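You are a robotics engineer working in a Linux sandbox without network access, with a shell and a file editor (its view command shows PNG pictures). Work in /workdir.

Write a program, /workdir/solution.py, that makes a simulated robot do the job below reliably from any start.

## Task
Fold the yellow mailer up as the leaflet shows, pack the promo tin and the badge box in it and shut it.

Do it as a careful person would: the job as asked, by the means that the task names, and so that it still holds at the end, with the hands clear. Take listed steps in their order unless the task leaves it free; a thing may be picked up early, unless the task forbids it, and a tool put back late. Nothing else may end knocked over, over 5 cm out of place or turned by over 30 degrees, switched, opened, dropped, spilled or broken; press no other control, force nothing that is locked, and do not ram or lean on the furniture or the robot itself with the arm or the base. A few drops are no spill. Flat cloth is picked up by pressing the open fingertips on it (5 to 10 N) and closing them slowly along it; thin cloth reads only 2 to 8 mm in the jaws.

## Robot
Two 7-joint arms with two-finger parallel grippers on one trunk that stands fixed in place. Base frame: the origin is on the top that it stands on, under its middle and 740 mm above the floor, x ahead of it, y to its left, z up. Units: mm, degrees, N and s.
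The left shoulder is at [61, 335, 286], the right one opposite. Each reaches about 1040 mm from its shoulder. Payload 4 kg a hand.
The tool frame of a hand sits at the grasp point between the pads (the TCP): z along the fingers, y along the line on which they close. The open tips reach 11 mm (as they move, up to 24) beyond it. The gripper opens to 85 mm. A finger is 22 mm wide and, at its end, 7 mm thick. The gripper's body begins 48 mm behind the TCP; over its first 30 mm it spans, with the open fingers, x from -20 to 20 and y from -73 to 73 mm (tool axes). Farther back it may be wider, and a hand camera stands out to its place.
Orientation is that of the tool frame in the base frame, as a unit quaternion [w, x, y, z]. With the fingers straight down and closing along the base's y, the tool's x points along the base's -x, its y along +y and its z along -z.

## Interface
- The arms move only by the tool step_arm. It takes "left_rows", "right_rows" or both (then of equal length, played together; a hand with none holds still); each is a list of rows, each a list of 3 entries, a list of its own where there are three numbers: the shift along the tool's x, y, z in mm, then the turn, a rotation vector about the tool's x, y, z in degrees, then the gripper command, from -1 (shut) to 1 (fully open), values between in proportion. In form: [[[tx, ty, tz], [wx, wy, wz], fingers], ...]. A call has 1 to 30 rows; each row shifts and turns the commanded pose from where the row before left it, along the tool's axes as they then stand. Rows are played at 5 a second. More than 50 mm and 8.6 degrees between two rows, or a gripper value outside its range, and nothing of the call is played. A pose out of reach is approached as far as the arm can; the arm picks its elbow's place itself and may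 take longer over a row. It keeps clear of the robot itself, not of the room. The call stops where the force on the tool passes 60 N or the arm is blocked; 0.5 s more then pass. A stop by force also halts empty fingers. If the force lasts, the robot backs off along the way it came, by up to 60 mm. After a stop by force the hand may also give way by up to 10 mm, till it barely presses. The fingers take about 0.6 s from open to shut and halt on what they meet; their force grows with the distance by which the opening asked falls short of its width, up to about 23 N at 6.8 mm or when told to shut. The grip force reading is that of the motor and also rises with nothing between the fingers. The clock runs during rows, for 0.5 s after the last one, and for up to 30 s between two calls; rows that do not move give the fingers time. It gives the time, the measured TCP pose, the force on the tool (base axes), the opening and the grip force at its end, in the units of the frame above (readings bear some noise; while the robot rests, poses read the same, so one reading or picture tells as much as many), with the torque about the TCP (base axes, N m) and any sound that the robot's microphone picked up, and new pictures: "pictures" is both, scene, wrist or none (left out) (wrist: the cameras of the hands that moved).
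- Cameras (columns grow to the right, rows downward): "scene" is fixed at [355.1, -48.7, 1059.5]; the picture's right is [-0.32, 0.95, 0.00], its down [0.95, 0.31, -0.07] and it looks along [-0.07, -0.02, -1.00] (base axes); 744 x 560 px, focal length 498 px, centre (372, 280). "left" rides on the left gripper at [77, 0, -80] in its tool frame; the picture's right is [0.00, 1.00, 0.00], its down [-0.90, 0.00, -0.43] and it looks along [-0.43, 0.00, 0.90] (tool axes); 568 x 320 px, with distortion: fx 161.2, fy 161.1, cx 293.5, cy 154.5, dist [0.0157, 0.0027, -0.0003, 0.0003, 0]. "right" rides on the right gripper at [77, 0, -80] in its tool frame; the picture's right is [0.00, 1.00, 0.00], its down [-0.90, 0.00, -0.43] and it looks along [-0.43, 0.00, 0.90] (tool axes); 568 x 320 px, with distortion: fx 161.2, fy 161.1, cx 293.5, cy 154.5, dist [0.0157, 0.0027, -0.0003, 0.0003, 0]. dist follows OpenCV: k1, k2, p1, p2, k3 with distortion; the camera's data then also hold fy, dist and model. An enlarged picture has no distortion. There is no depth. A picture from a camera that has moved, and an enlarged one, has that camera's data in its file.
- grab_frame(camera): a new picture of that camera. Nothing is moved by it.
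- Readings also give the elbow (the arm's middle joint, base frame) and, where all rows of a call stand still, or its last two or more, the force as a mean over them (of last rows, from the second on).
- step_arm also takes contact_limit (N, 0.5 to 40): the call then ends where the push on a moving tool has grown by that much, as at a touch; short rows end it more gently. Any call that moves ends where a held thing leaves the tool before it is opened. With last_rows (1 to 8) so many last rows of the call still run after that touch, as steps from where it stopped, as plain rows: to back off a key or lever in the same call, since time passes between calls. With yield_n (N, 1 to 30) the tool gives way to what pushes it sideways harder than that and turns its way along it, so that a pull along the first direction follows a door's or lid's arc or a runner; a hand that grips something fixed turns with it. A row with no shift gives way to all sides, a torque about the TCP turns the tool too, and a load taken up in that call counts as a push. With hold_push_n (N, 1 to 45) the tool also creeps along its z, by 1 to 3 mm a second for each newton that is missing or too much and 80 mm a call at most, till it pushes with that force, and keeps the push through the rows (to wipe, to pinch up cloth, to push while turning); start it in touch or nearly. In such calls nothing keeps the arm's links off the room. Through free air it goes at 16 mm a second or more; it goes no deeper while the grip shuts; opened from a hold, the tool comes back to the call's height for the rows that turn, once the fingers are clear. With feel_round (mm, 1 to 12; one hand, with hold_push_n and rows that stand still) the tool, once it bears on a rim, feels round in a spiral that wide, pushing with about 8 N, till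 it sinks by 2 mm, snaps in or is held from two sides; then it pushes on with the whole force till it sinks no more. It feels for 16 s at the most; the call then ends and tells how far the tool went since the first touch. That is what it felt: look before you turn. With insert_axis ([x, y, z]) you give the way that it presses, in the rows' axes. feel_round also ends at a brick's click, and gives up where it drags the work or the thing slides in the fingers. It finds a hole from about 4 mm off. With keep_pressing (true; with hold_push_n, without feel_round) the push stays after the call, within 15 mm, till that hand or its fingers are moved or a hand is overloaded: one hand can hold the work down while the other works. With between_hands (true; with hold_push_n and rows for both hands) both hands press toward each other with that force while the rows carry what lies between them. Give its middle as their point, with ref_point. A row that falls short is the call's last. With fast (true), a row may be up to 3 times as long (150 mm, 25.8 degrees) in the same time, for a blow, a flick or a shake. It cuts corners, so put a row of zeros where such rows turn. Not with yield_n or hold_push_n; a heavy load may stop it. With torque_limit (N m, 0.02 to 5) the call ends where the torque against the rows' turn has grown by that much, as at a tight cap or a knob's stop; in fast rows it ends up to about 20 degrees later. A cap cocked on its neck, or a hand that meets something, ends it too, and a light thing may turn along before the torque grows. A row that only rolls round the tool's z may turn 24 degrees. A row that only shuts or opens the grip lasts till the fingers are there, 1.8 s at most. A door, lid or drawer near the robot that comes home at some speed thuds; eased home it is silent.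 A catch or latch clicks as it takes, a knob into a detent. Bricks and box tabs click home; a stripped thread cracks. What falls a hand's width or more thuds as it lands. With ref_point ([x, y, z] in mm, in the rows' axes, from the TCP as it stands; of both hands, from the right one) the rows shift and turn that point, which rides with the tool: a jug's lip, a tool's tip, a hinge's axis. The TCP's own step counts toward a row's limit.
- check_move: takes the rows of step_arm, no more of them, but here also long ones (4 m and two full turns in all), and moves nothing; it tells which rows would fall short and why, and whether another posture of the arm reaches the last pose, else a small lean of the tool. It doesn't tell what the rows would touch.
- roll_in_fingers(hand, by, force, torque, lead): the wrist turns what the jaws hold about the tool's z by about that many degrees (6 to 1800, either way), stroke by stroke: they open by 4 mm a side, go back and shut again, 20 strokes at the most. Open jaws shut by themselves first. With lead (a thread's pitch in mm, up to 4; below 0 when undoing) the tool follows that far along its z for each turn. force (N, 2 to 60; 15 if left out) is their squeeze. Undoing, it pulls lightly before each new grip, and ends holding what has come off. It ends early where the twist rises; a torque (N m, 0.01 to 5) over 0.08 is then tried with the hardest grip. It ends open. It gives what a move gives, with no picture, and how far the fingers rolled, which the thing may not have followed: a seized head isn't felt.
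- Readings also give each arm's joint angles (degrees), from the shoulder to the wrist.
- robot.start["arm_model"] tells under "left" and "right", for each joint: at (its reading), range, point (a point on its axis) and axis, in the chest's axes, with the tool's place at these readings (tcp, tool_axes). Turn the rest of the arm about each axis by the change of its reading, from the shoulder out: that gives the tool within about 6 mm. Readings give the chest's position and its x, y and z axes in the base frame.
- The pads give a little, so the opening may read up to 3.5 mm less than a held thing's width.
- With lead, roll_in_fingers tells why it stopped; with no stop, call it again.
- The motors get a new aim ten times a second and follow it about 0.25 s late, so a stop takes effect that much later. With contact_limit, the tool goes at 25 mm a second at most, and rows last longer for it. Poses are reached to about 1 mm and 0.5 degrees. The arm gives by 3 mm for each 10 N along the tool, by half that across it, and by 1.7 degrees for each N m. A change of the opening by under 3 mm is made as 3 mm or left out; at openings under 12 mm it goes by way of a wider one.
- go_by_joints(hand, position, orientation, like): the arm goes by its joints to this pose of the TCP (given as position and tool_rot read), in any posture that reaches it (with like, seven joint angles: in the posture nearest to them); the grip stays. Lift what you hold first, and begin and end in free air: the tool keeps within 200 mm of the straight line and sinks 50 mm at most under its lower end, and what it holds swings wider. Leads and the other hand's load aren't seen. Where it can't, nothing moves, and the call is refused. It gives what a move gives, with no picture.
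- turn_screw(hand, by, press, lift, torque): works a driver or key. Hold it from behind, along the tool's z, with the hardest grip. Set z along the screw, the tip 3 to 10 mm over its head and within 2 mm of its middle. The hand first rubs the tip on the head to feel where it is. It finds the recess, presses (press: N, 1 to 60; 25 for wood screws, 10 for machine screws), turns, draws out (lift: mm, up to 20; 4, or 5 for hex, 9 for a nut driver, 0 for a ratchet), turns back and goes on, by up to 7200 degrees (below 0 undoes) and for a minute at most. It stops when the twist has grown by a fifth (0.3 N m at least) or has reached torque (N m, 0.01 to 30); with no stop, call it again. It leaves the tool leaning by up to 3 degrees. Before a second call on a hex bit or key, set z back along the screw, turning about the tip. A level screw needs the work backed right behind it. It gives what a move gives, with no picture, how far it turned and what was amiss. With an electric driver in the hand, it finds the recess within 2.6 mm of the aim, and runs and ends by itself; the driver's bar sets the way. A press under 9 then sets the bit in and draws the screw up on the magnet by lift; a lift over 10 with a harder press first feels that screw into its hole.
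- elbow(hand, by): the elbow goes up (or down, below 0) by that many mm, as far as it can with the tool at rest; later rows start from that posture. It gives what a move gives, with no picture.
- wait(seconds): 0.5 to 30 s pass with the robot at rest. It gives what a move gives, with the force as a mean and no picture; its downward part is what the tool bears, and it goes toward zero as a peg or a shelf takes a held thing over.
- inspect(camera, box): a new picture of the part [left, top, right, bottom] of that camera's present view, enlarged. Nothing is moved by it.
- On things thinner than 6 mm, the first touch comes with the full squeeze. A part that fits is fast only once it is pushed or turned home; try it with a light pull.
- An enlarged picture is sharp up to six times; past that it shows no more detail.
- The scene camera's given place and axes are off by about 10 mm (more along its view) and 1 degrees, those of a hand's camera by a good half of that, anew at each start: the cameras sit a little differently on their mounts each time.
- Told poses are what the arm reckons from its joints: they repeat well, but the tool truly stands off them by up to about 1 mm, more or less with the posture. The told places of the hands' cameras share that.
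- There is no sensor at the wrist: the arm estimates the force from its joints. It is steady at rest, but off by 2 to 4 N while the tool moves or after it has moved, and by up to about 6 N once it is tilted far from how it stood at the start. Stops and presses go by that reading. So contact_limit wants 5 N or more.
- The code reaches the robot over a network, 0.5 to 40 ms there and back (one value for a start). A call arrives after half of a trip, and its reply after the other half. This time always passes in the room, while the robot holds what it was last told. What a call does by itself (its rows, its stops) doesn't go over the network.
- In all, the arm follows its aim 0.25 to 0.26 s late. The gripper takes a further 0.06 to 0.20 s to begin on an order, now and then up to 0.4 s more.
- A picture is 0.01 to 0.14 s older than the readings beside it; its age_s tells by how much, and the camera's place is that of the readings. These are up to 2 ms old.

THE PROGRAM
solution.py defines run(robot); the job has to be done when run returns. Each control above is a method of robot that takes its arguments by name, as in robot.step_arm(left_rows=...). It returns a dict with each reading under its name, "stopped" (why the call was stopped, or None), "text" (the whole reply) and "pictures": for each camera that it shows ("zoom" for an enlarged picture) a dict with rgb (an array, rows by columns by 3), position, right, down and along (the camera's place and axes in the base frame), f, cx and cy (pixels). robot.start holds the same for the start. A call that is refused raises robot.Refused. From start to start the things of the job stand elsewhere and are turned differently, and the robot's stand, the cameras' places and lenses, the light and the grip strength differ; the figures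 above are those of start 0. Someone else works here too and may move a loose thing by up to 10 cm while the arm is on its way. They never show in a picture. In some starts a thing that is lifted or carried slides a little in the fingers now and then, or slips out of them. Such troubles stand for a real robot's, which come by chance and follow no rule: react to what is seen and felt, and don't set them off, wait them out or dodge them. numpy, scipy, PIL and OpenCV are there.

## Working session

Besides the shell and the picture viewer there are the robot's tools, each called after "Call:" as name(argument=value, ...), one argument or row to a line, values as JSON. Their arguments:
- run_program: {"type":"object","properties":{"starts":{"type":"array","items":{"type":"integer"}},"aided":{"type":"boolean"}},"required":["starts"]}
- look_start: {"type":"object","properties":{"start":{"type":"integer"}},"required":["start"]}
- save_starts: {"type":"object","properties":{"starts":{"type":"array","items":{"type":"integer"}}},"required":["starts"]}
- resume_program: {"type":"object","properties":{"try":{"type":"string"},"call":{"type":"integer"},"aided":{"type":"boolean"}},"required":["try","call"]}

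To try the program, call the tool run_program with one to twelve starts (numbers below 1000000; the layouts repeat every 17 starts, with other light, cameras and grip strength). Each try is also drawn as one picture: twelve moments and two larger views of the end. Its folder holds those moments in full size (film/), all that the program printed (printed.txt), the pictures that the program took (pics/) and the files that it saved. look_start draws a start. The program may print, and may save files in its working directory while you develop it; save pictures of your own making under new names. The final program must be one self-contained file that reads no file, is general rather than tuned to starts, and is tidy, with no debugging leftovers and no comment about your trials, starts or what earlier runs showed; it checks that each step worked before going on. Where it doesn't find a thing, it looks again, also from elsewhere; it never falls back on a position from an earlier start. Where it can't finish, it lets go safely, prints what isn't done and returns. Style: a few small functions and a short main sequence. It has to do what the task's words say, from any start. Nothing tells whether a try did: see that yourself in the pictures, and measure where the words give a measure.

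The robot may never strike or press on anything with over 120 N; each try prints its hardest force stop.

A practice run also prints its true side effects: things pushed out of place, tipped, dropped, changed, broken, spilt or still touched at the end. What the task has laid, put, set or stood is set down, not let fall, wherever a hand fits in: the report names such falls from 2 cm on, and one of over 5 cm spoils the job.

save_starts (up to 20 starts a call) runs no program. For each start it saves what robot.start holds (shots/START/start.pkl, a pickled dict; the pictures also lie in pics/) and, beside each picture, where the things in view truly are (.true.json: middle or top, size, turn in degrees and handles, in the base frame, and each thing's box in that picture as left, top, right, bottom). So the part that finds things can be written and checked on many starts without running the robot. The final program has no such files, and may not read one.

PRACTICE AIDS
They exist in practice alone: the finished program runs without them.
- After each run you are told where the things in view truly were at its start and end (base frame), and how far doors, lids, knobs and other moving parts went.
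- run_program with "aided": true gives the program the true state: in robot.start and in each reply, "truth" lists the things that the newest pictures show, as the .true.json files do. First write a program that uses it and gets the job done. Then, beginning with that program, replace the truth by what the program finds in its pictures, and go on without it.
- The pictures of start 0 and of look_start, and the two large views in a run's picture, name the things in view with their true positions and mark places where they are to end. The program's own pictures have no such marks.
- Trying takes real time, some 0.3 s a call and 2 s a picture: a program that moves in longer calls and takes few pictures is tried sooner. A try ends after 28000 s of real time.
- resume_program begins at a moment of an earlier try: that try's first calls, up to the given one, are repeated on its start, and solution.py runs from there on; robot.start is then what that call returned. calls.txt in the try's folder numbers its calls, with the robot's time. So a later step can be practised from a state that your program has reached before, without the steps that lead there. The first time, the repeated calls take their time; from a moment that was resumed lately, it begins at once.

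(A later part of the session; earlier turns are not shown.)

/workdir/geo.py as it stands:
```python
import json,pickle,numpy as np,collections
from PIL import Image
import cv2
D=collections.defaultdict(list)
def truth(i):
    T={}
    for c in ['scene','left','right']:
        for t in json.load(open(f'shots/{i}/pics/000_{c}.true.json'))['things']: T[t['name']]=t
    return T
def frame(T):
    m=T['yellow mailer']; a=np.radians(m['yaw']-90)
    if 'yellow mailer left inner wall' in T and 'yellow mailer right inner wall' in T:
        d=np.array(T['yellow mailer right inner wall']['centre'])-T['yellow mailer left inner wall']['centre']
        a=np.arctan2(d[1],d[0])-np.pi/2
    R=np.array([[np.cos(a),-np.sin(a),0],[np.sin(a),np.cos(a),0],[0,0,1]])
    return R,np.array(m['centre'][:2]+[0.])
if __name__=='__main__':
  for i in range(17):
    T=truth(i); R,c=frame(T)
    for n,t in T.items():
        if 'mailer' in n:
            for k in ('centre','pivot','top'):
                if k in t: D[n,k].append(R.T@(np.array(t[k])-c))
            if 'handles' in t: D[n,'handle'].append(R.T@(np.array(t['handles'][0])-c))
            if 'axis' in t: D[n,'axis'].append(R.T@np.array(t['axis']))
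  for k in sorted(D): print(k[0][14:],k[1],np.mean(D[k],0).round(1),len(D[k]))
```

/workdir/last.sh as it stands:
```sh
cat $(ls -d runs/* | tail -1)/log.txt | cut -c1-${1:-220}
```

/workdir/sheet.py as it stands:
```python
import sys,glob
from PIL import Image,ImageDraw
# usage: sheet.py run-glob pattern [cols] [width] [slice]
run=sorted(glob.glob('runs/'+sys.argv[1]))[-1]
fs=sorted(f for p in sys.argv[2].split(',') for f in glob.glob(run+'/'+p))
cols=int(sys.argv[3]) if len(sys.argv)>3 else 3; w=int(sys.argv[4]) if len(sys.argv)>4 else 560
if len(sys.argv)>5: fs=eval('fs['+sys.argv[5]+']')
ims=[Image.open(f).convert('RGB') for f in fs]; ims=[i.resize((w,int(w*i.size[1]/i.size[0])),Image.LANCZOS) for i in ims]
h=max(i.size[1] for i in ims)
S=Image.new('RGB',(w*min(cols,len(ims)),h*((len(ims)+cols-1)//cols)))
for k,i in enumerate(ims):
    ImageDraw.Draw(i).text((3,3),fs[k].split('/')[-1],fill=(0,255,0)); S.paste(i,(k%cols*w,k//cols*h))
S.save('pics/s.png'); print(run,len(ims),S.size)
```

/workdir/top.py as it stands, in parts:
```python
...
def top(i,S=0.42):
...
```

```bash
cd /workdir && sh last.sh 230; rm -f pics/s.png; python3 sheet.py '*' 'pics/*zoom.png' 4 480
```

```text
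to middle t424 L[14.2 0.2 9.1] F[-2.0 -1.0 -0.3]   bw=89 fw=91 lbe=90 liw=87 low=90 lwt=93 lid=-1 rbe=90 riw=86 rlw=-1 row=90 rwt=93 M[0,0,2|0|0]
middle t428 L[14.2 0.8 5.2] F[-1.7 -3.6 32.3] R[-1.7 232.8 162.7] F[-0.5 -1.3 -0.8] bw=89 fw=91 lbe=90 liw=87 low=90 lwt=93 lid=-1 rbe=90 riw=86 rlw=-1 row=90 rwt=93 M[-1,0,2|0|0]
to tuck t437 ([-1.6 -3.7 32.2]) R[-58.9 49.9 221.7] F[-1.9 2.9 -1.9] w30.0   bw=89 fw=90 lbe=90 liw=87 low=90 lwt=93 rbe=90 riw=86 rlw=-1 row=90 rwt=93 tf=1 M[0,0,2|0|0]
grip t438 ([-1.7 -3.7 32.1]) R[-58.8 49.9 222.0] F[-1.8 2.2 -1.4] w3.1   bw=90 fw=90 lbe=90 liw=87 low=90 lwt=93 rbe=90 riw=86 rlw=-1 row=90 rwt=93 M[0,0,2|0|0]
tuck t444 ([-1.8 -3.6 32.1]) R[-20.7 50.1 161.7] F[0.6 3.8 1.8] w2.7   bw=89 fw=90 lbe=90 liw=87 low=90 lwt=93 lid=1 riw=86 rlw=-1 row=90 rwt=93 tf=114 M[-1,0,2|0|0]
off t448 ([-1.7 -3.7 32.2]) R[-22.4 160.3 200.7] F[-1.4 1.2 -2.5] w24.2   bw=89 fw=90 lbe=90 liw=87 low=90 lwt=93 rbe=90 riw=86 rlw=-1 row=90 rwt=93 M[0,0,2|0|0]
by wing t451 ([-1.6 -3.3 32.1]) R[-78.6 184.2 121.7] F[-0.7 1.9 -2.1]   bw=89 fw=90 lbe=90 liw=87 low=90 lwt=93 rbe=90 riw=86 rlw=-1 row=90 rwt=93 M[0,0,2|0|0]
to wing t452 ([-1.7 -3.5 32.1]) R[-78.8 120.2 122.0] F[-1.6 3.2 -2.0]   bw=89 fw=90 lbe=90 liw=87 low=90 lwt=93 rbe=90 riw=86 rlw=-1 row=90 rwt=93 M[0,0,2|0|0]
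wing (-62, 118) t453 ([-1.6 -3.5 32.1]) R[-62.6 117.9 122.0] F[-4.5 1.5 -3.2]   bw=91 fw=90 lbe=90 liw=87 low=90 lwt=93 lid=3 rbe=90 riw=86 rlw=8 row=90 rwt=93 M[0,0,2|0|0]
wing (-45, 115) t454 ([-1.6 -3.5 32.3]) R[-46.7 115.0 122.0] F[-5.1 2.1 -2.4]   bw=91 fw=90 lbe=90 liw=87 low=90 lwt=93 lid=7 rbe=90 riw=86 rlw=22 row=90 rwt=93 M[0,0,2|0|0]
wing (-30, 107) t456 ([-1.5 -3.5 32.1]) R[-30.9 107.4 122.3] F[-4.7 3.2 -2.7]   bw=91 fw=90 lbe=90 liw=87 low=90 lwt=93 lid=8 rbe=90 riw=86 rlw=44 row=90 rwt=93 M[0,0,2|0|0]
wing (-21, 95) t456 ([-1.4 -3.6 32.2]) R[-22.1 96.2 121.9] F[-4.5 4.2 -1.1]   bw=91 fw=90 lbe=90 liw=87 low=90 lwt=93 lid=7 rbe=90 riw=86 rlw=69 row=90 rwt=93 M[0,0,2|0|0]
wing (-18, 78) t458 ([-1.5 -3.5 32.1]) R[-17.9 78.7 122.6] F[-3.1 4.3 -2.3]   bw=91 fw=90 lbe=90 liw=87 low=90 lwt=93 lid=6 rbe=90 riw=86 rlw=103 row=90 rwt=93 M[0,0,2|0|0]
wing (-22, 63) t459 ([-1.5 -3.6 32.1]) R[-21.8 63.2 122.9] F[-1.6 4.8 -2.4]   bw=91 fw=90 lbe=90 liw=87 low=90 lwt=93 rbe=90 riw=86 rlw=125 row=90 rwt=93 M[0,0,2|0|0]
wing (-31, 52) t459 ([-1.5 -3.5 32.1]) R[-31.7 52.6 122.0] F[-0.2 4.3 -2.7]   bw=90 fw=90 lbe=90 liw=87 low=90 lwt=93 lid=-2 rbe=90 riw=86 rlw=142 row=90 rwt=93 M[0,0,2|0|0]
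back t461 ([-1.5 -3.5 32.1]) R[-20.0 120.3 121.9] F[-1.2 0.9 -1.9]   bw=90 fw=90 lbe=90 liw=87 low=90 lwt=93 lid=-1 rbe=90 riw=86 rlw=71 row=90 rwt=93 M[0,0,2|0|0]
wing (-24, 115, 50) t462 ([-1.5 -3.5 32.3]) R[-49.1 111.9 122.0] F[-0.0 1.5 -2.7] w49.5   bw=90 fw=90 lbe=90 liw=87 low=90 lwt=93 lid=-1 rbe=90 riw=86 rlw=71 row=90 rwt=93 M[0,0,2|0|0]
wing (-24, 85, 48) t463 ([-1.6 -3.5 32.1]) R[-48.5 82.6 121.5] F[-1.2 3.5 -1.0] w49.9   bw=90 fw=90 lbe=90 liw=87 low=90 lwt=93 lid=-1 rbe=90 riw=86 rlw=90 row=90 rwt=93 M[0,0,2|0|0]
wing (-27, 68, 40) t464 ([-1.5 -3.4 32.3]) R[-47.2 66.3 121.5] F[-2.4 4.2 -1.7] w40.2   bw=90 fw=90 lbe=90 liw=87 low=90 lwt=93 lid=-1 rbe=90 riw=86 rlw=116 row=90 rwt=93 M[0,0,2|0|0]
wing (-34, 55, 32) t465 ([-1.5 -3.5 32.1]) R[-50.5 54.9 121.8] F[-0.6 4.1 -1.6] w32.0   bw=90 fw=90 lbe=90 liw=87 low=90 lwt=93 lid=-1 rbe=90 riw=86 rlw=136 row=90 rwt=93 M[0,0,2|0|0]
wing (-44, 47, 20) t466 ([-1.6 -3.6 32.1]) R[-54.3 47.4 122.4] F[-0.3 3.4 -2.2] w20.3   bw=90 fw=90 liw=87 low=90 lwt=93 lid=-2 rbe=90 riw=86 rlw=153 row=90 rwt=93 tf=57 M[0,0,2|0|0]
wing (-50, 44, 12) t467 ([-1.7 -3.3 32.0]) R[-56.7 44.7 122.5] F[0.0 3.0 -2.2] w10.9   bw=90 fw=90 liw=87 low=90 lwt=93 rbe=90 riw=86 rlw=168 row=90 rwt=93 tf=57 M[0,0,2|0|0]
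wing (-56, 44, 6) t468 ([-1.5 -3.4 32.4]) R[-59.3 44.3 122.5] F[1.8 3.7 0.7] w8.6   bw=89 fw=90 liw=87 low=90 lwt=93 rbe=90 riw=86 rlw=172 row=90 rwt=93 tf=57 M[0,0,2|0|0]
off t471 ([-1.6 -3.4 32.1]) R[-49.6 167.0 121.7] F[-2.3 1.2 -1.4] w50.7   bw=89 fw=90 lbe=90 liw=87 low=90 lwt=93 lid=-1 rbe=90 riw=86 rlw=91 row=90 rwt=93 M[0,0,2|0|0]
left t475 L[69.6 -200.1 131.1] F[-1.1 -0.8 0.2]   lbe=90 liw=87 llw=-1 low=90 lwt=93 lid=-1 rbe=90 riw=86 rlw=91 row=90 rwt=93 tf=57 M[-0,-1,2|0|0]
turn t479 R[38.8 230.2 150.3] F[-0.1 0.3 -1.4]   fw=90 lbe=90 liw=87 llw=-1 low=90 lwt=93 rbe=90 riw=86 rlw=91 row=90 rwt=93 tf=57 M[-0,-1,2|0|0]
to middle t483 R[13.3 -0.4 8.9] F[0.2 -0.6 0.1]   bw=89 fw=90 lbe=90 liw=87 low=90 lwt=93 lid=-1 rbe=90 riw=86 rlw=91 row=90 rwt=93 M[-0,-1,2|0|0]
middle t487 L[69.8 -200.0 130.9] F[-1.6 -0.6 0.6] R[13.5 -0.3 5.0] F[1.9 1.5 34.1] bw=89 fw=90 lbe=90 liw=87 low=90 lwt=93 lid=-1 rbe=90 riw=86 rlw=91 row=90 rwt=93 M[-0,-1,2|0|0]
by wing t492 L[-78.6 -184.3 122.9] F[-0.6 -1.1 -1.4] ([1.9 1.3 33.8])   bw=89 fw=90 lbe=90 liw=87 llw=-1 low=90 lwt=93 lid=-1 rbe=90 riw=86 row=90 rwt=93 M[-0,-1,2|0|0]
to wing t493 L[-78.0 -118.8 123.5] F[0.0 -2.2 -1.6] ([1.6 0.4 35.9])   bw=89 fw=90 lbe=90 liw=87 llw=-1 low=90 lwt=93 lid=-1 rbe=90 riw=86 row=90 rwt=93 M[-0,-1,2|0|0]
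wing (-62, 118) t494 L[-62.6 -117.6 123.0] F[-1.8 -1.8 -2.6] ([1.4 0.6 36.1])   bw=90 fw=90 lbe=90 liw=87 llw=8 low=90 lwt=93 lid=3 rbe=90 riw=86 row=90 rwt=93 M[-0,-1,2|0|0]
wing (-45, 115) t495 L[-46.0 -115.0 123.4] F[-4.0 -3.0 -2.7] ([1.4 0.6 36.1])   bw=91 fw=90 lbe=90 liw=87 llw=22 low=90 lwt=93 lid=7 rbe=90 riw=86 row=90 rwt=93 M[-0,-1,2|0|0]
wing (-30, 107) t496 L[-30.9 -107.5 122.4] F[-2.5 -2.5 -2.7] ([1.4 0.6 36.1])   bw=91 fw=90 lbe=90 liw=87 llw=44 low=90 lwt=93 lid=8 rbe=90 riw=86 row=90 rwt=93 M[-0,-1,2|0|0]
wing (-21, 95) t497 L[-20.9 -95.2 122.9] F[-2.3 -4.8 -2.4] ([1.3 0.6 36.1])   bw=91 fw=90 lbe=90 liw=87 llw=72 low=90 lwt=93 lid=8 rbe=90 riw=86 row=90 rwt=93 M[-0,-1,2|0|0]
wing (-18, 78) t498 L[-17.8 -78.6 124.1] F[-1.2 -4.2 -0.2] ([1.5 0.5 36.2])   bw=91 fw=90 lbe=90 liw=87 llw=105 low=90 lwt=93 lid=5 rbe=90 riw=86 row=90 rwt=93 M[-0,-1,2|0|0]
wing (-22, 63) t499 L[-22.1 -62.9 123.8] F[0.7 -2.4 -1.6] ([1.5 0.6 36.1])   bw=91 fw=90 lbe=90 liw=87 llw=128 low=90 lwt=93 rbe=90 riw=86 row=90 rwt=93 M[-0,-1,2|0|0]
wing (-31, 52) t500 L[-29.9 -51.6 123.6] F[1.3 -3.8 -0.8] ([1.5 0.5 36.1])   bw=90 fw=90 lbe=90 liw=87 llw=143 low=90 lwt=93 lid=-2 rbe=90 riw=86 row=90 rwt=93 M[-0,-1,2|0|0]
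back t502 L[-20.1 -120.1 123.1] F[0.3 -0.9 -1.9] ([1.4 0.8 36.0])   bw=89 fw=90 lbe=90 liw=87 llw=72 low=90 lwt=93 lid=-1 rbe=90 riw=86 row=90 rwt=93 M[-0,-1,2|0|0]
wing (-24, 115, 50) t503 L[-48.6 -111.5 122.8] F[0.2 -2.1 -1.4] w49.5 ([1.4 0.7 36.1])   bw=89 fw=90 lbe=90 liw=87 llw=72 low=90 lwt=93 lid=-1 rbe=90 riw=86 row=90 rwt=93 M[-0,-1,2|0|0]
wing (-24, 85, 48) t504 L[-48.0 -82.0 122.9] F[0.3 -2.4 -1.2] w49.5 ([1.4 0.6 36.0])   bw=89 fw=90 lbe=90 liw=87 llw=92 low=90 lwt=93 lid=-1 rbe=90 riw=86 row=90 rwt=93 M[-0,-1,2|0|0]
wing (-27, 68, 40) t505 L[-46.7 -66.7 123.1] F[-0.5 -3.3 -2.2] w40.2 ([1.4 0.7 36.0])   bw=89 fw=90 lbe=90 liw=87 llw=117 low=90 lwt=93 lid=-1 rbe=90 riw=86 row=90 rwt=93 M[-0,-1,2|0|0]
wing (-34, 55, 32) t506 L[-49.6 -53.9 123.0] F[1.8 -2.2 -0.5] w32.0 ([1.3 0.6 36.1])   bw=90 fw=90 lbe=90 liw=87 llw=137 low=90 lwt=93 lid=-2 rbe=90 riw=86 row=90 rwt=93 M[-0,-1,2|0|0]
wing (-44, 47, 20) t507 L[-54.1 -47.1 123.0] F[0.6 -2.3 -2.2] w20.3 ([1.4 0.6 36.1])   bw=90 fw=90 lbe=90 liw=87 llw=154 lwt=93 lid=-2 rbe=90 riw=86 row=90 rwt=93 tf=57 M[-0,-1,2|0|0]
wing (-50, 44, 12) t508 L[-55.7 -44.2 123.2] F[0.8 -2.1 -2.3] w11.3 ([1.3 0.7 36.2])   bw=90 fw=90 lbe=90 liw=87 llw=168 lwt=93 rbe=90 riw=86 row=90 rwt=93 tf=57 M[-0,-1,2|0|0]
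wing (-56, 44, 6) t509 L[-57.9 -43.8 123.6] F[2.2 -4.0 -2.0] w8.6 ([1.3 0.7 36.1])   bw=90 fw=90 liw=87 llw=172 low=90 lwt=93 rbe=90 riw=86 row=90 rwt=93 tf=57 M[-0,-1,2|0|0]
off t512 L[-49.2 -167.2 122.8] F[0.9 -0.8 -0.9] w51.1 ([1.1 0.7 36.2])   bw=89 fw=90 lbe=90 liw=87 llw=93 low=90 lwt=93 lid=-1 rbe=90 riw=86 row=90 rwt=93 M[-0,-1,2|0|0]
to ledge t515 L[5.1 -88.3 81.6] F[-0.2 -2.2 -0.7] ([1.2 0.7 36.1])   bw=89 fw=90 lbe=90 liw=87 llw=93 low=90 lwt=93 lid=-1 rbe=90 riw=86 row=90 rwt=93 M[-0,-1,2|0|0]
ledge t521 L[5.2 -88.1 76.9] F[-1.4 -3.2 23.9] R[13.3 -0.1 5.1] F[1.2 0.7 35.8] bw=89 fw=90 lbe=90 liw=87 llw=93 low=90 lwt=93 lid=-1 rbe=90 riw=86 row=90 rwt=93 M[-0,-1,2|0|0]
left t525 ([-1.5 -3.9 24.2]) R[69.5 199.9 130.4] F[-0.6 -1.5 -1.5]   bw=89 fw=90 lbe=90 liw=87 llw=93 low=90 lwt=93 lid=-1 rlw=91 row=90 rwt=93 tf=57 M[-0,-1,2|0|0]
SHUT
over lid t537 ([-1.6 -2.8 24.1]) R[-32.1 0.6 149.5] F[-0.9 -0.9 -1.1] w85.0   bw=90 fw=90 lbe=90 liw=87 llw=93 low=90 lwt=93 lid=-1 rbe=90 rlw=91 rwt=93 tf=57 M[-0,-1,2|0|0]
lid t539 ([-1.5 -2.4 24.4]) R[13.1 0.6 140.5] F[-3.9 -1.1 0.7] w85.0   bw=91 fw=90 lbe=90 liw=87 llw=93 low=90 lwt=93 lid=17 riw=86 rlw=91 rwt=93 tf=57 M[-0,-1,2|0|0]
lid t540 ([-1.4 -3.1 24.2]) R[40.3 0.3 121.6] F[-2.5 0.4 1.5] w85.0   bw=91 fw=90 lbe=90 liw=87 llw=93 low=90 lwt=93 lid=37 rfe=90 rlw=91 rwt=93 tf=57 M[-0,-1,2|0|0]
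shut (45, 88, 52, 52) t541 ([-1.3 -2.9 23.8]) R[39.9 0.3 127.2] F[2.8 2.5 7.2] w76.8   bw=91 fw=90 lbe=90 liw=87 llw=93 low=90 lwt=93 lid=41 rfe=90 rlw=91 rwt=93 tf=50 M[-0,-1,2|0|0]
shut (47, 82, 65, 48) t542 ([-1.4 -2.8 24.0]) R[36.3 0.2 118.8] F[5.8 2.4 14.3] w77.2   bw=87 fw=90 lbe=90 liw=87 llw=93 low=90 lwt=93 lid=47 rfe=90 rlw=91 rwt=93 tf=57 M[-0,-1,2|0|0]
shut (50, 68, 80, 45) t544 ([-1.5 -2.5 24.1]) R[28.2 0.1 106.8] F[8.5 3.5 19.8] w86.2   bw=86 fw=90 lbe=90 liw=87 llw=93 low=90 lwt=93 lid=50 riw=87 rlw=91 rwt=93 tf=68 M[-0,-1,2|0|0]
shut (52, 58, 90, 45) t545 ([-1.8 -2.5 23.9]) R[23.5 -0.2 103.7] F[14.6 9.5 37.8] w86.2   bw=85 fw=90 lbe=90 liw=87 llw=93 low=90 lwt=93 lid=50 riw=87 rlw=91 rwt=93 tf=75 M[-0,-1,2|0|0]
shut (54, 48, 100, 45) t546 R[20.3 0.5 83.0] F[0.6 0.4 2.7] w76.4 in row 3 (right hand): the held thing left the tool; the commanded pose is now the measured one  bw=90 fw=90 lbe=90 liw=87 llw=93 low=90 lwt=93 lid=57 riw=87 rlw=91
shut (54, 48, 100, 45) t547 ([-4.0 2.4 26.9]) R[17.4 0.4 83.1] F[2.4 0.7 3.4] w76.0   bw=90 fw=90 lbe=90 liw=87 llw=93 low=90 lwt=93 lid=57 riw=87 rlw=91 rwt=93 tf=98 M[-1,-1,2|0|0]
shut (56, 42, 110, 45) t548 ([-3.3 1.3 26.8]) R[10.4 0.5 77.6] F[3.5 -0.6 2.1] w74.1   bw=90 fw=90 lbe=90 liw=87 llw=93 low=90 lwt=93 lid=59 riw=87 rlw=91 rwt=93 tf=107 M[-1,-1,2|0|0]
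shut (60, 40, 110, 44) t549 ([-3.2 1.5 26.9]) R[10.2 0.2 72.6] F[3.2 -0.3 2.3] w76.4   bw=90 fw=90 lbe=90 liw=87 llw=93 low=90 lwt=93 lid=61 riw=87 rlw=91 rwt=93 tf=107 M[-1,-1,2|0|0]
shut (64, 38, 110, 42) t550 ([-3.3 1.5 26.9]) R[10.3 0.0 67.8] F[2.2 -1.3 2.4] w76.8   bw=90 fw=90 lbe=90 liw=86 llw=93 low=90 lwt=93 lid=64 riw=87 rlw=91 rwt=93 tf=107 M[-1,-1,2|0|0]
shut (67, 39, 108, 37) t551 ([-3.2 1.2 26.8]) R[11.0 0.1 67.9] F[0.8 0.5 2.8] w77.2   bw=90 fw=90 lbe=90 liw=86 llw=93 low=90 lwt=93 lid=63 riw=87 rlw=91 rwt=93 tf=106 M[-1,-1,2|0|0]
shut (70, 40, 106, 32) t552 ([-3.0 1.4 26.9]) R[12.6 -0.1 67.4] F[2.1 0.7 5.4] w77.6   bw=91 fw=90 lbe=90 liw=86 llw=93 low=90 lwt=93 lid=63 riw=87 rlw=91 rwt=93 tf=106 M[-1,-1,2|0|0]
shut 72 50 t554 R[19.5 -0.3 73.7] F[-2.3 -0.6 -0.3] w75.7 in row 3 (right hand): the held thing left the tool; the commanded pose is now the measured one  bw=91 fw=89 lbe=90 liw=87 llw=93 low=90 lwt=93 lid=64 riw=87 rlw=91 rwt=93 
shut 72 50 t555 ([-3.1 0.5 25.5]) R[22.3 -0.6 73.7] F[-5.7 1.1 1.1] w76.8   bw=91 fw=89 lbe=90 liw=87 llw=93 low=90 lwt=93 lid=64 riw=87 rlw=91 rwt=93 tf=104 M[-0,-1,2|0|0]
shut 76 65 t556 ([-1.5 -0.0 25.2]) R[40.4 -0.2 73.1] F[-3.9 -0.2 1.6] w76.4   fw=89 lbe=90 liw=86 llw=93 low=90 lwt=93 lid=72 rfe=90 riw=87 rlw=91 rwt=93 tf=102 M[1,-1,2|-1|0]
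shut 82 80 t557 ([-1.6 0.2 25.2]) R[58.3 0.1 67.7] F[-2.8 -0.0 0.9] w75.7   fw=89 lbe=90 liw=86 llw=93 low=90 lwt=93 lid=80 rfe=90 riw=87 rlw=91 rwt=93 tf=98 M[2,-1,2|-1|0]
shut 87 85 t558 ([-1.2 0.1 25.5]) R[63.9 0.2 61.7] F[-2.0 -0.5 1.8] w76.0   fw=89 lbe=90 liw=86 llw=93 low=90 lwt=93 lid=85 rfe=90 riw=87 rlw=90 rwt=93 tf=94 M[2,-1,2|-1|0]
shut 90 85 t559 ([-1.3 0.2 25.1]) R[64.2 0.2 57.3] F[0.5 0.4 2.3] w75.7   fw=89 lbe=90 liw=86 llw=93 low=90 lwt=93 lid=88 rfe=90 riw=87 rlw=90 rwt=93 tf=92 M[2,-1,2|-1|0]
shut 92 85 t560 ([-1.2 0.2 25.5]) R[63.9 0.1 54.3] F[0.8 -0.5 2.4] w75.7   fw=89 lbe=90 liw=86 llw=93 low=90 lwt=93 lid=90 rfe=90 riw=87 rlw=90 rwt=93 tf=89 M[2,-1,2|-1|0]
shut 94 85 t561 ([-1.2 0.1 25.3]) R[63.2 -0.1 52.4] F[0.1 0.1 4.8] w76.0   fw=89 lbe=90 liw=86 llw=93 low=90 lwt=93 lid=91 rfe=90 riw=87 rlw=90 rwt=93 tf=88 M[2,-1,2|-1|0]
ease t562 ([-1.3 -0.4 25.2]) R[63.8 -0.5 60.2] F[-0.4 0.2 -2.1] w75.3   fw=89 lbe=90 liw=86 llw=93 low=90 lwt=93 lid=91 rfe=90 riw=87 rlw=90 rwt=93 tf=88 M[2,-1,2|-1|0]
up t564 ([-1.3 -0.2 25.1]) R[63.2 -0.0 150.0] F[0.3 -1.1 -1.3] w75.3   bw=91 fw=89 lbe=90 liw=86 llw=93 low=90 lwt=93 lid=91 rfe=90 rlw=90 rwt=93 tf=88 M[2,-1,2|-1|0]
 t565 L[1.5 -169.6 89.9] F[0.4 -0.6 -2.2]   fw=89 lbe=90 liw=86 llw=93 low=90 lwt=93 lid=91 riw=87 rlw=90 row=90 rwt=93 tf=88 M[-1,-6,2|-1|0]
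end t567 L[1.7 -169.1 90.2] F[0.2 -0.6 -2.0] R[0.6 230.2 170.0] F[0.2 -0.6 -0.6] bw=91 fw=89 lbe=90 liw=86 llw=93 low=90 lwt=93 lid=91 rlw=90 row=90 rwt=93 tf=88 M[-1,-6,2|-1|0]
runs/034_start3 4 (1920, 361)
```

View /workdir/pics/s.png

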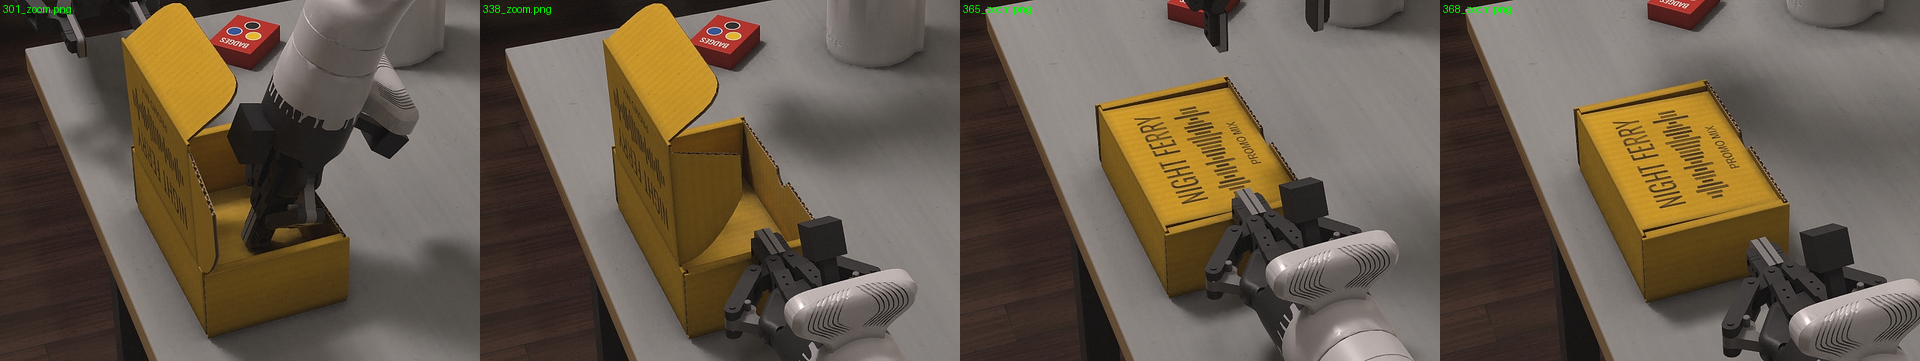

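```bash
cd /workdir
python3 - <<'E'
from geo import *
import numpy as np
SH={'L':np.array([61,335,286.]),'R':np.array([61,-335,286.])}
for i in range(17):
    T=truth(i); o=[f"{i:2d} M{T['yellow mailer']['centre'][:2]} a={T['yellow mailer']['yaw']-90:.0f}"]
    for n in ('promo tin','badge box'):
        t=T[n]; c=np.array(t['centre']); ax=np.radians(t['yaw']+90)
        s=f"{c[:2]} yaw{t['yaw']:.0f} {t['size']}"
        for h in 'LR':
            best=None
            for sg in (1,-1):
                d=sg*np.array([np.cos(ax),np.sin(ax),0])
                for l in range(12,46):
                    w=c+333*(d*np.sin(np.radians(l))+np.array([0,0,np.cos(np.radians(l))]))
                    if 256<np.linalg.norm(w-SH[h])<715:
                        best=l if best is None else min(best,l); break
            s+=f" {h}:{best}"
        o.append(s)
    print(' | '.join(o))
E
```

```text
 0 M[261.0, -49.0] a=-16 | [220. 252.] yaw-65 [46.0, 96.0, 19.0] L:18 R:12 | [ 319. -318.] yaw88 [50.0, 64.0, 20.0] L:12 R:12
 1 M[256.0, -76.0] a=-5 | [302. 264.] yaw-86 [46.0, 96.0, 19.0] L:12 R:12 | [ 233. -392.] yaw-118 [50.0, 64.0, 20.0] L:12 R:13
 2 M[219.0, -54.0] a=-4 | [182. 254.] yaw-111 [46.0, 96.0, 19.0] L:20 R:12 | [ 271. -344.] yaw-126 [50.0, 64.0, 20.0] L:12 R:12
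 3 M[228.0, -77.0] a=13 | [152. 239.] yaw-137 [46.0, 96.0, 19.0] L:22 R:12 | [ 205. -372.] yaw-47 [50.0, 64.0, 20.0] L:12 R:26
 4 M[285.0, -117.0] a=27 | [145. 207.] yaw-63 [46.0, 96.0, 19.0] L:35 R:12 | [ 228. -387.] yaw-40 [50.0, 64.0, 20.0] L:12 R:23
 5 M[248.0, -22.0] a=30 | [170. 276.] yaw146 [46.0, 96.0, 19.0] L:40 R:12 | [ 253. -335.] yaw-91 [50.0, 64.0, 20.0] L:12 R:12
 6 M[228.0, -3.0] a=-30 | [242. 349.] yaw56 [46.0, 96.0, 19.0] L:15 R:12 | [ 252. -270.] yaw-103 [50.0, 64.0, 20.0] L:12 R:12
 7 M[266.0, -89.0] a=-14 | [197. 239.] yaw-144 [46.0, 96.0, 19.0] L:16 R:12 | [ 243. -353.] yaw-19 [50.0, 64.0, 20.0] L:12 R:25
 8 M[293.0, -102.0] a=25 | [ 41. 164.] yaw179 [46.0, 96.0, 19.0] L:14 R:12 | [ 287. -382.] yaw43 [50.0, 64.0, 20.0] L:12 R:12
 9 M[297.0, -85.0] a=18 | [273. 237.] yaw92 [46.0, 96.0, 19.0] L:12 R:12 | [ 195. -328.] yaw-4 [50.0, 64.0, 20.0] L:12 R:38
10 M[258.0, -135.0] a=-23 | [160. 232.] yaw-93 [46.0, 96.0, 19.0] L:24 R:12 | [ 317. -385.] yaw14 [50.0, 64.0, 20.0] L:12 R:12
11 M[212.0, -87.0] a=30 | [250. 265.] yaw152 [46.0, 96.0, 19.0] L:24 R:12 | [ 204. -335.] yaw-37 [50.0, 64.0, 20.0] L:12 R:26
12 M[269.0, -74.0] a=19 | [254. 222.] yaw139 [46.0, 96.0, 19.0] L:15 R:12 | [ 270. -393.] yaw-25 [50.0, 64.0, 20.0] L:12 R:18
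13 M[236.0, -40.0] a=-37 | [274. 258.] yaw-28 [46.0, 96.0, 19.0] L:15 R:12 | [ 259. -360.] yaw158 [50.0, 64.0, 20.0] L:12 R:20
14 M[249.0, -79.0] a=11 | [283. 221.] yaw76 [46.0, 96.0, 19.0] L:12 R:12 | [ 229. -380.] yaw-125 [50.0, 64.0, 20.0] L:12 R:15
15 M[190.0, -41.0] a=-20 | [229. 286.] yaw167 [46.0, 96.0, 19.0] L:33 R:12 | [ 256. -267.] yaw95 [50.0, 64.0, 20.0] L:12 R:12
16 M[259.0, -62.0] a=36 | [272. 308.] yaw71 [46.0, 96.0, 19.0] L:12 R:12 | [ 172. -359.] yaw147 [50.0, 64.0, 20.0] L:12 R:36
```

```bash
cd /workdir && cat top.py; cat rect.py; python3 -c "
from PIL import Image
print(Image.open('pics/top.png').size)"; nproc; free -g
```

```text
from geo import *
def top(i,S=0.42):
    s=pickle.load(open(f'shots/{i}/start.pkl','rb')); p=s['pictures']['scene']
    X,Y=np.meshgrid(np.arange(-150,550,1/S),np.arange(-560,500,1/S),indexing='ij')
    P=np.stack([X,Y,X*0],-1)
    d=P-p['position']; z=d@p['along']
    u=p['cx']+p['f']*(d@p['right'])/z; v=p['cy']+p['f']*(d@p['down'])/z
    im=cv2.remap(p['rgb'],u.astype('f4'),v.astype('f4'),cv2.INTER_LINEAR)
    for x in (0,400): cv2.line(im,(0,int((x+150)*S)),(1000,int((x+150)*S)),(0,255,255),1)
    cv2.line(im,(int(560*S),0),(int(560*S),999),(0,255,255),1)
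    cv2.putText(im,str(i),(3,20),0,.7,(0,255,0),2)
    return im
ims=[top(i) for i in range(17)]; ims+=[ims[0]*0]*3
Image.fromarray(np.vstack([np.hstack(ims[k:k+4]) for k in range(0,20,4)])).save('pics/top.png')
from geo import *
import sys
def rect(i,S=2.5):
    T=truth(i); R,c=frame(T)
    s=pickle.load(open(f'shots/{i}/start.pkl','rb')); p=s['pictures']['scene']
    X,Y=np.meshgrid(np.arange(-330,150,1/S),np.arange(-250,250,1/S),indexing='ij')
    P=np.stack([X,Y,X*0+3],-1)@R.T+c
    d=P-p['position']; z=d@p['along']
    u=p['cx']+p['f']*(d@p['right'])/z; v=p['cy']+p['f']*(d@p['down'])/z
    return cv2.remap(p['rgb'],u.astype('f4'),v.astype('f4'),cv2.INTER_CUBIC)
Image.fromarray(rect(4)).save('pics/rect.png')
(1784, 1470)
2
               total        used        free      shared  buff/cache   available
Mem:               3           0           3           0           0           3
Swap:              0           0           0
```

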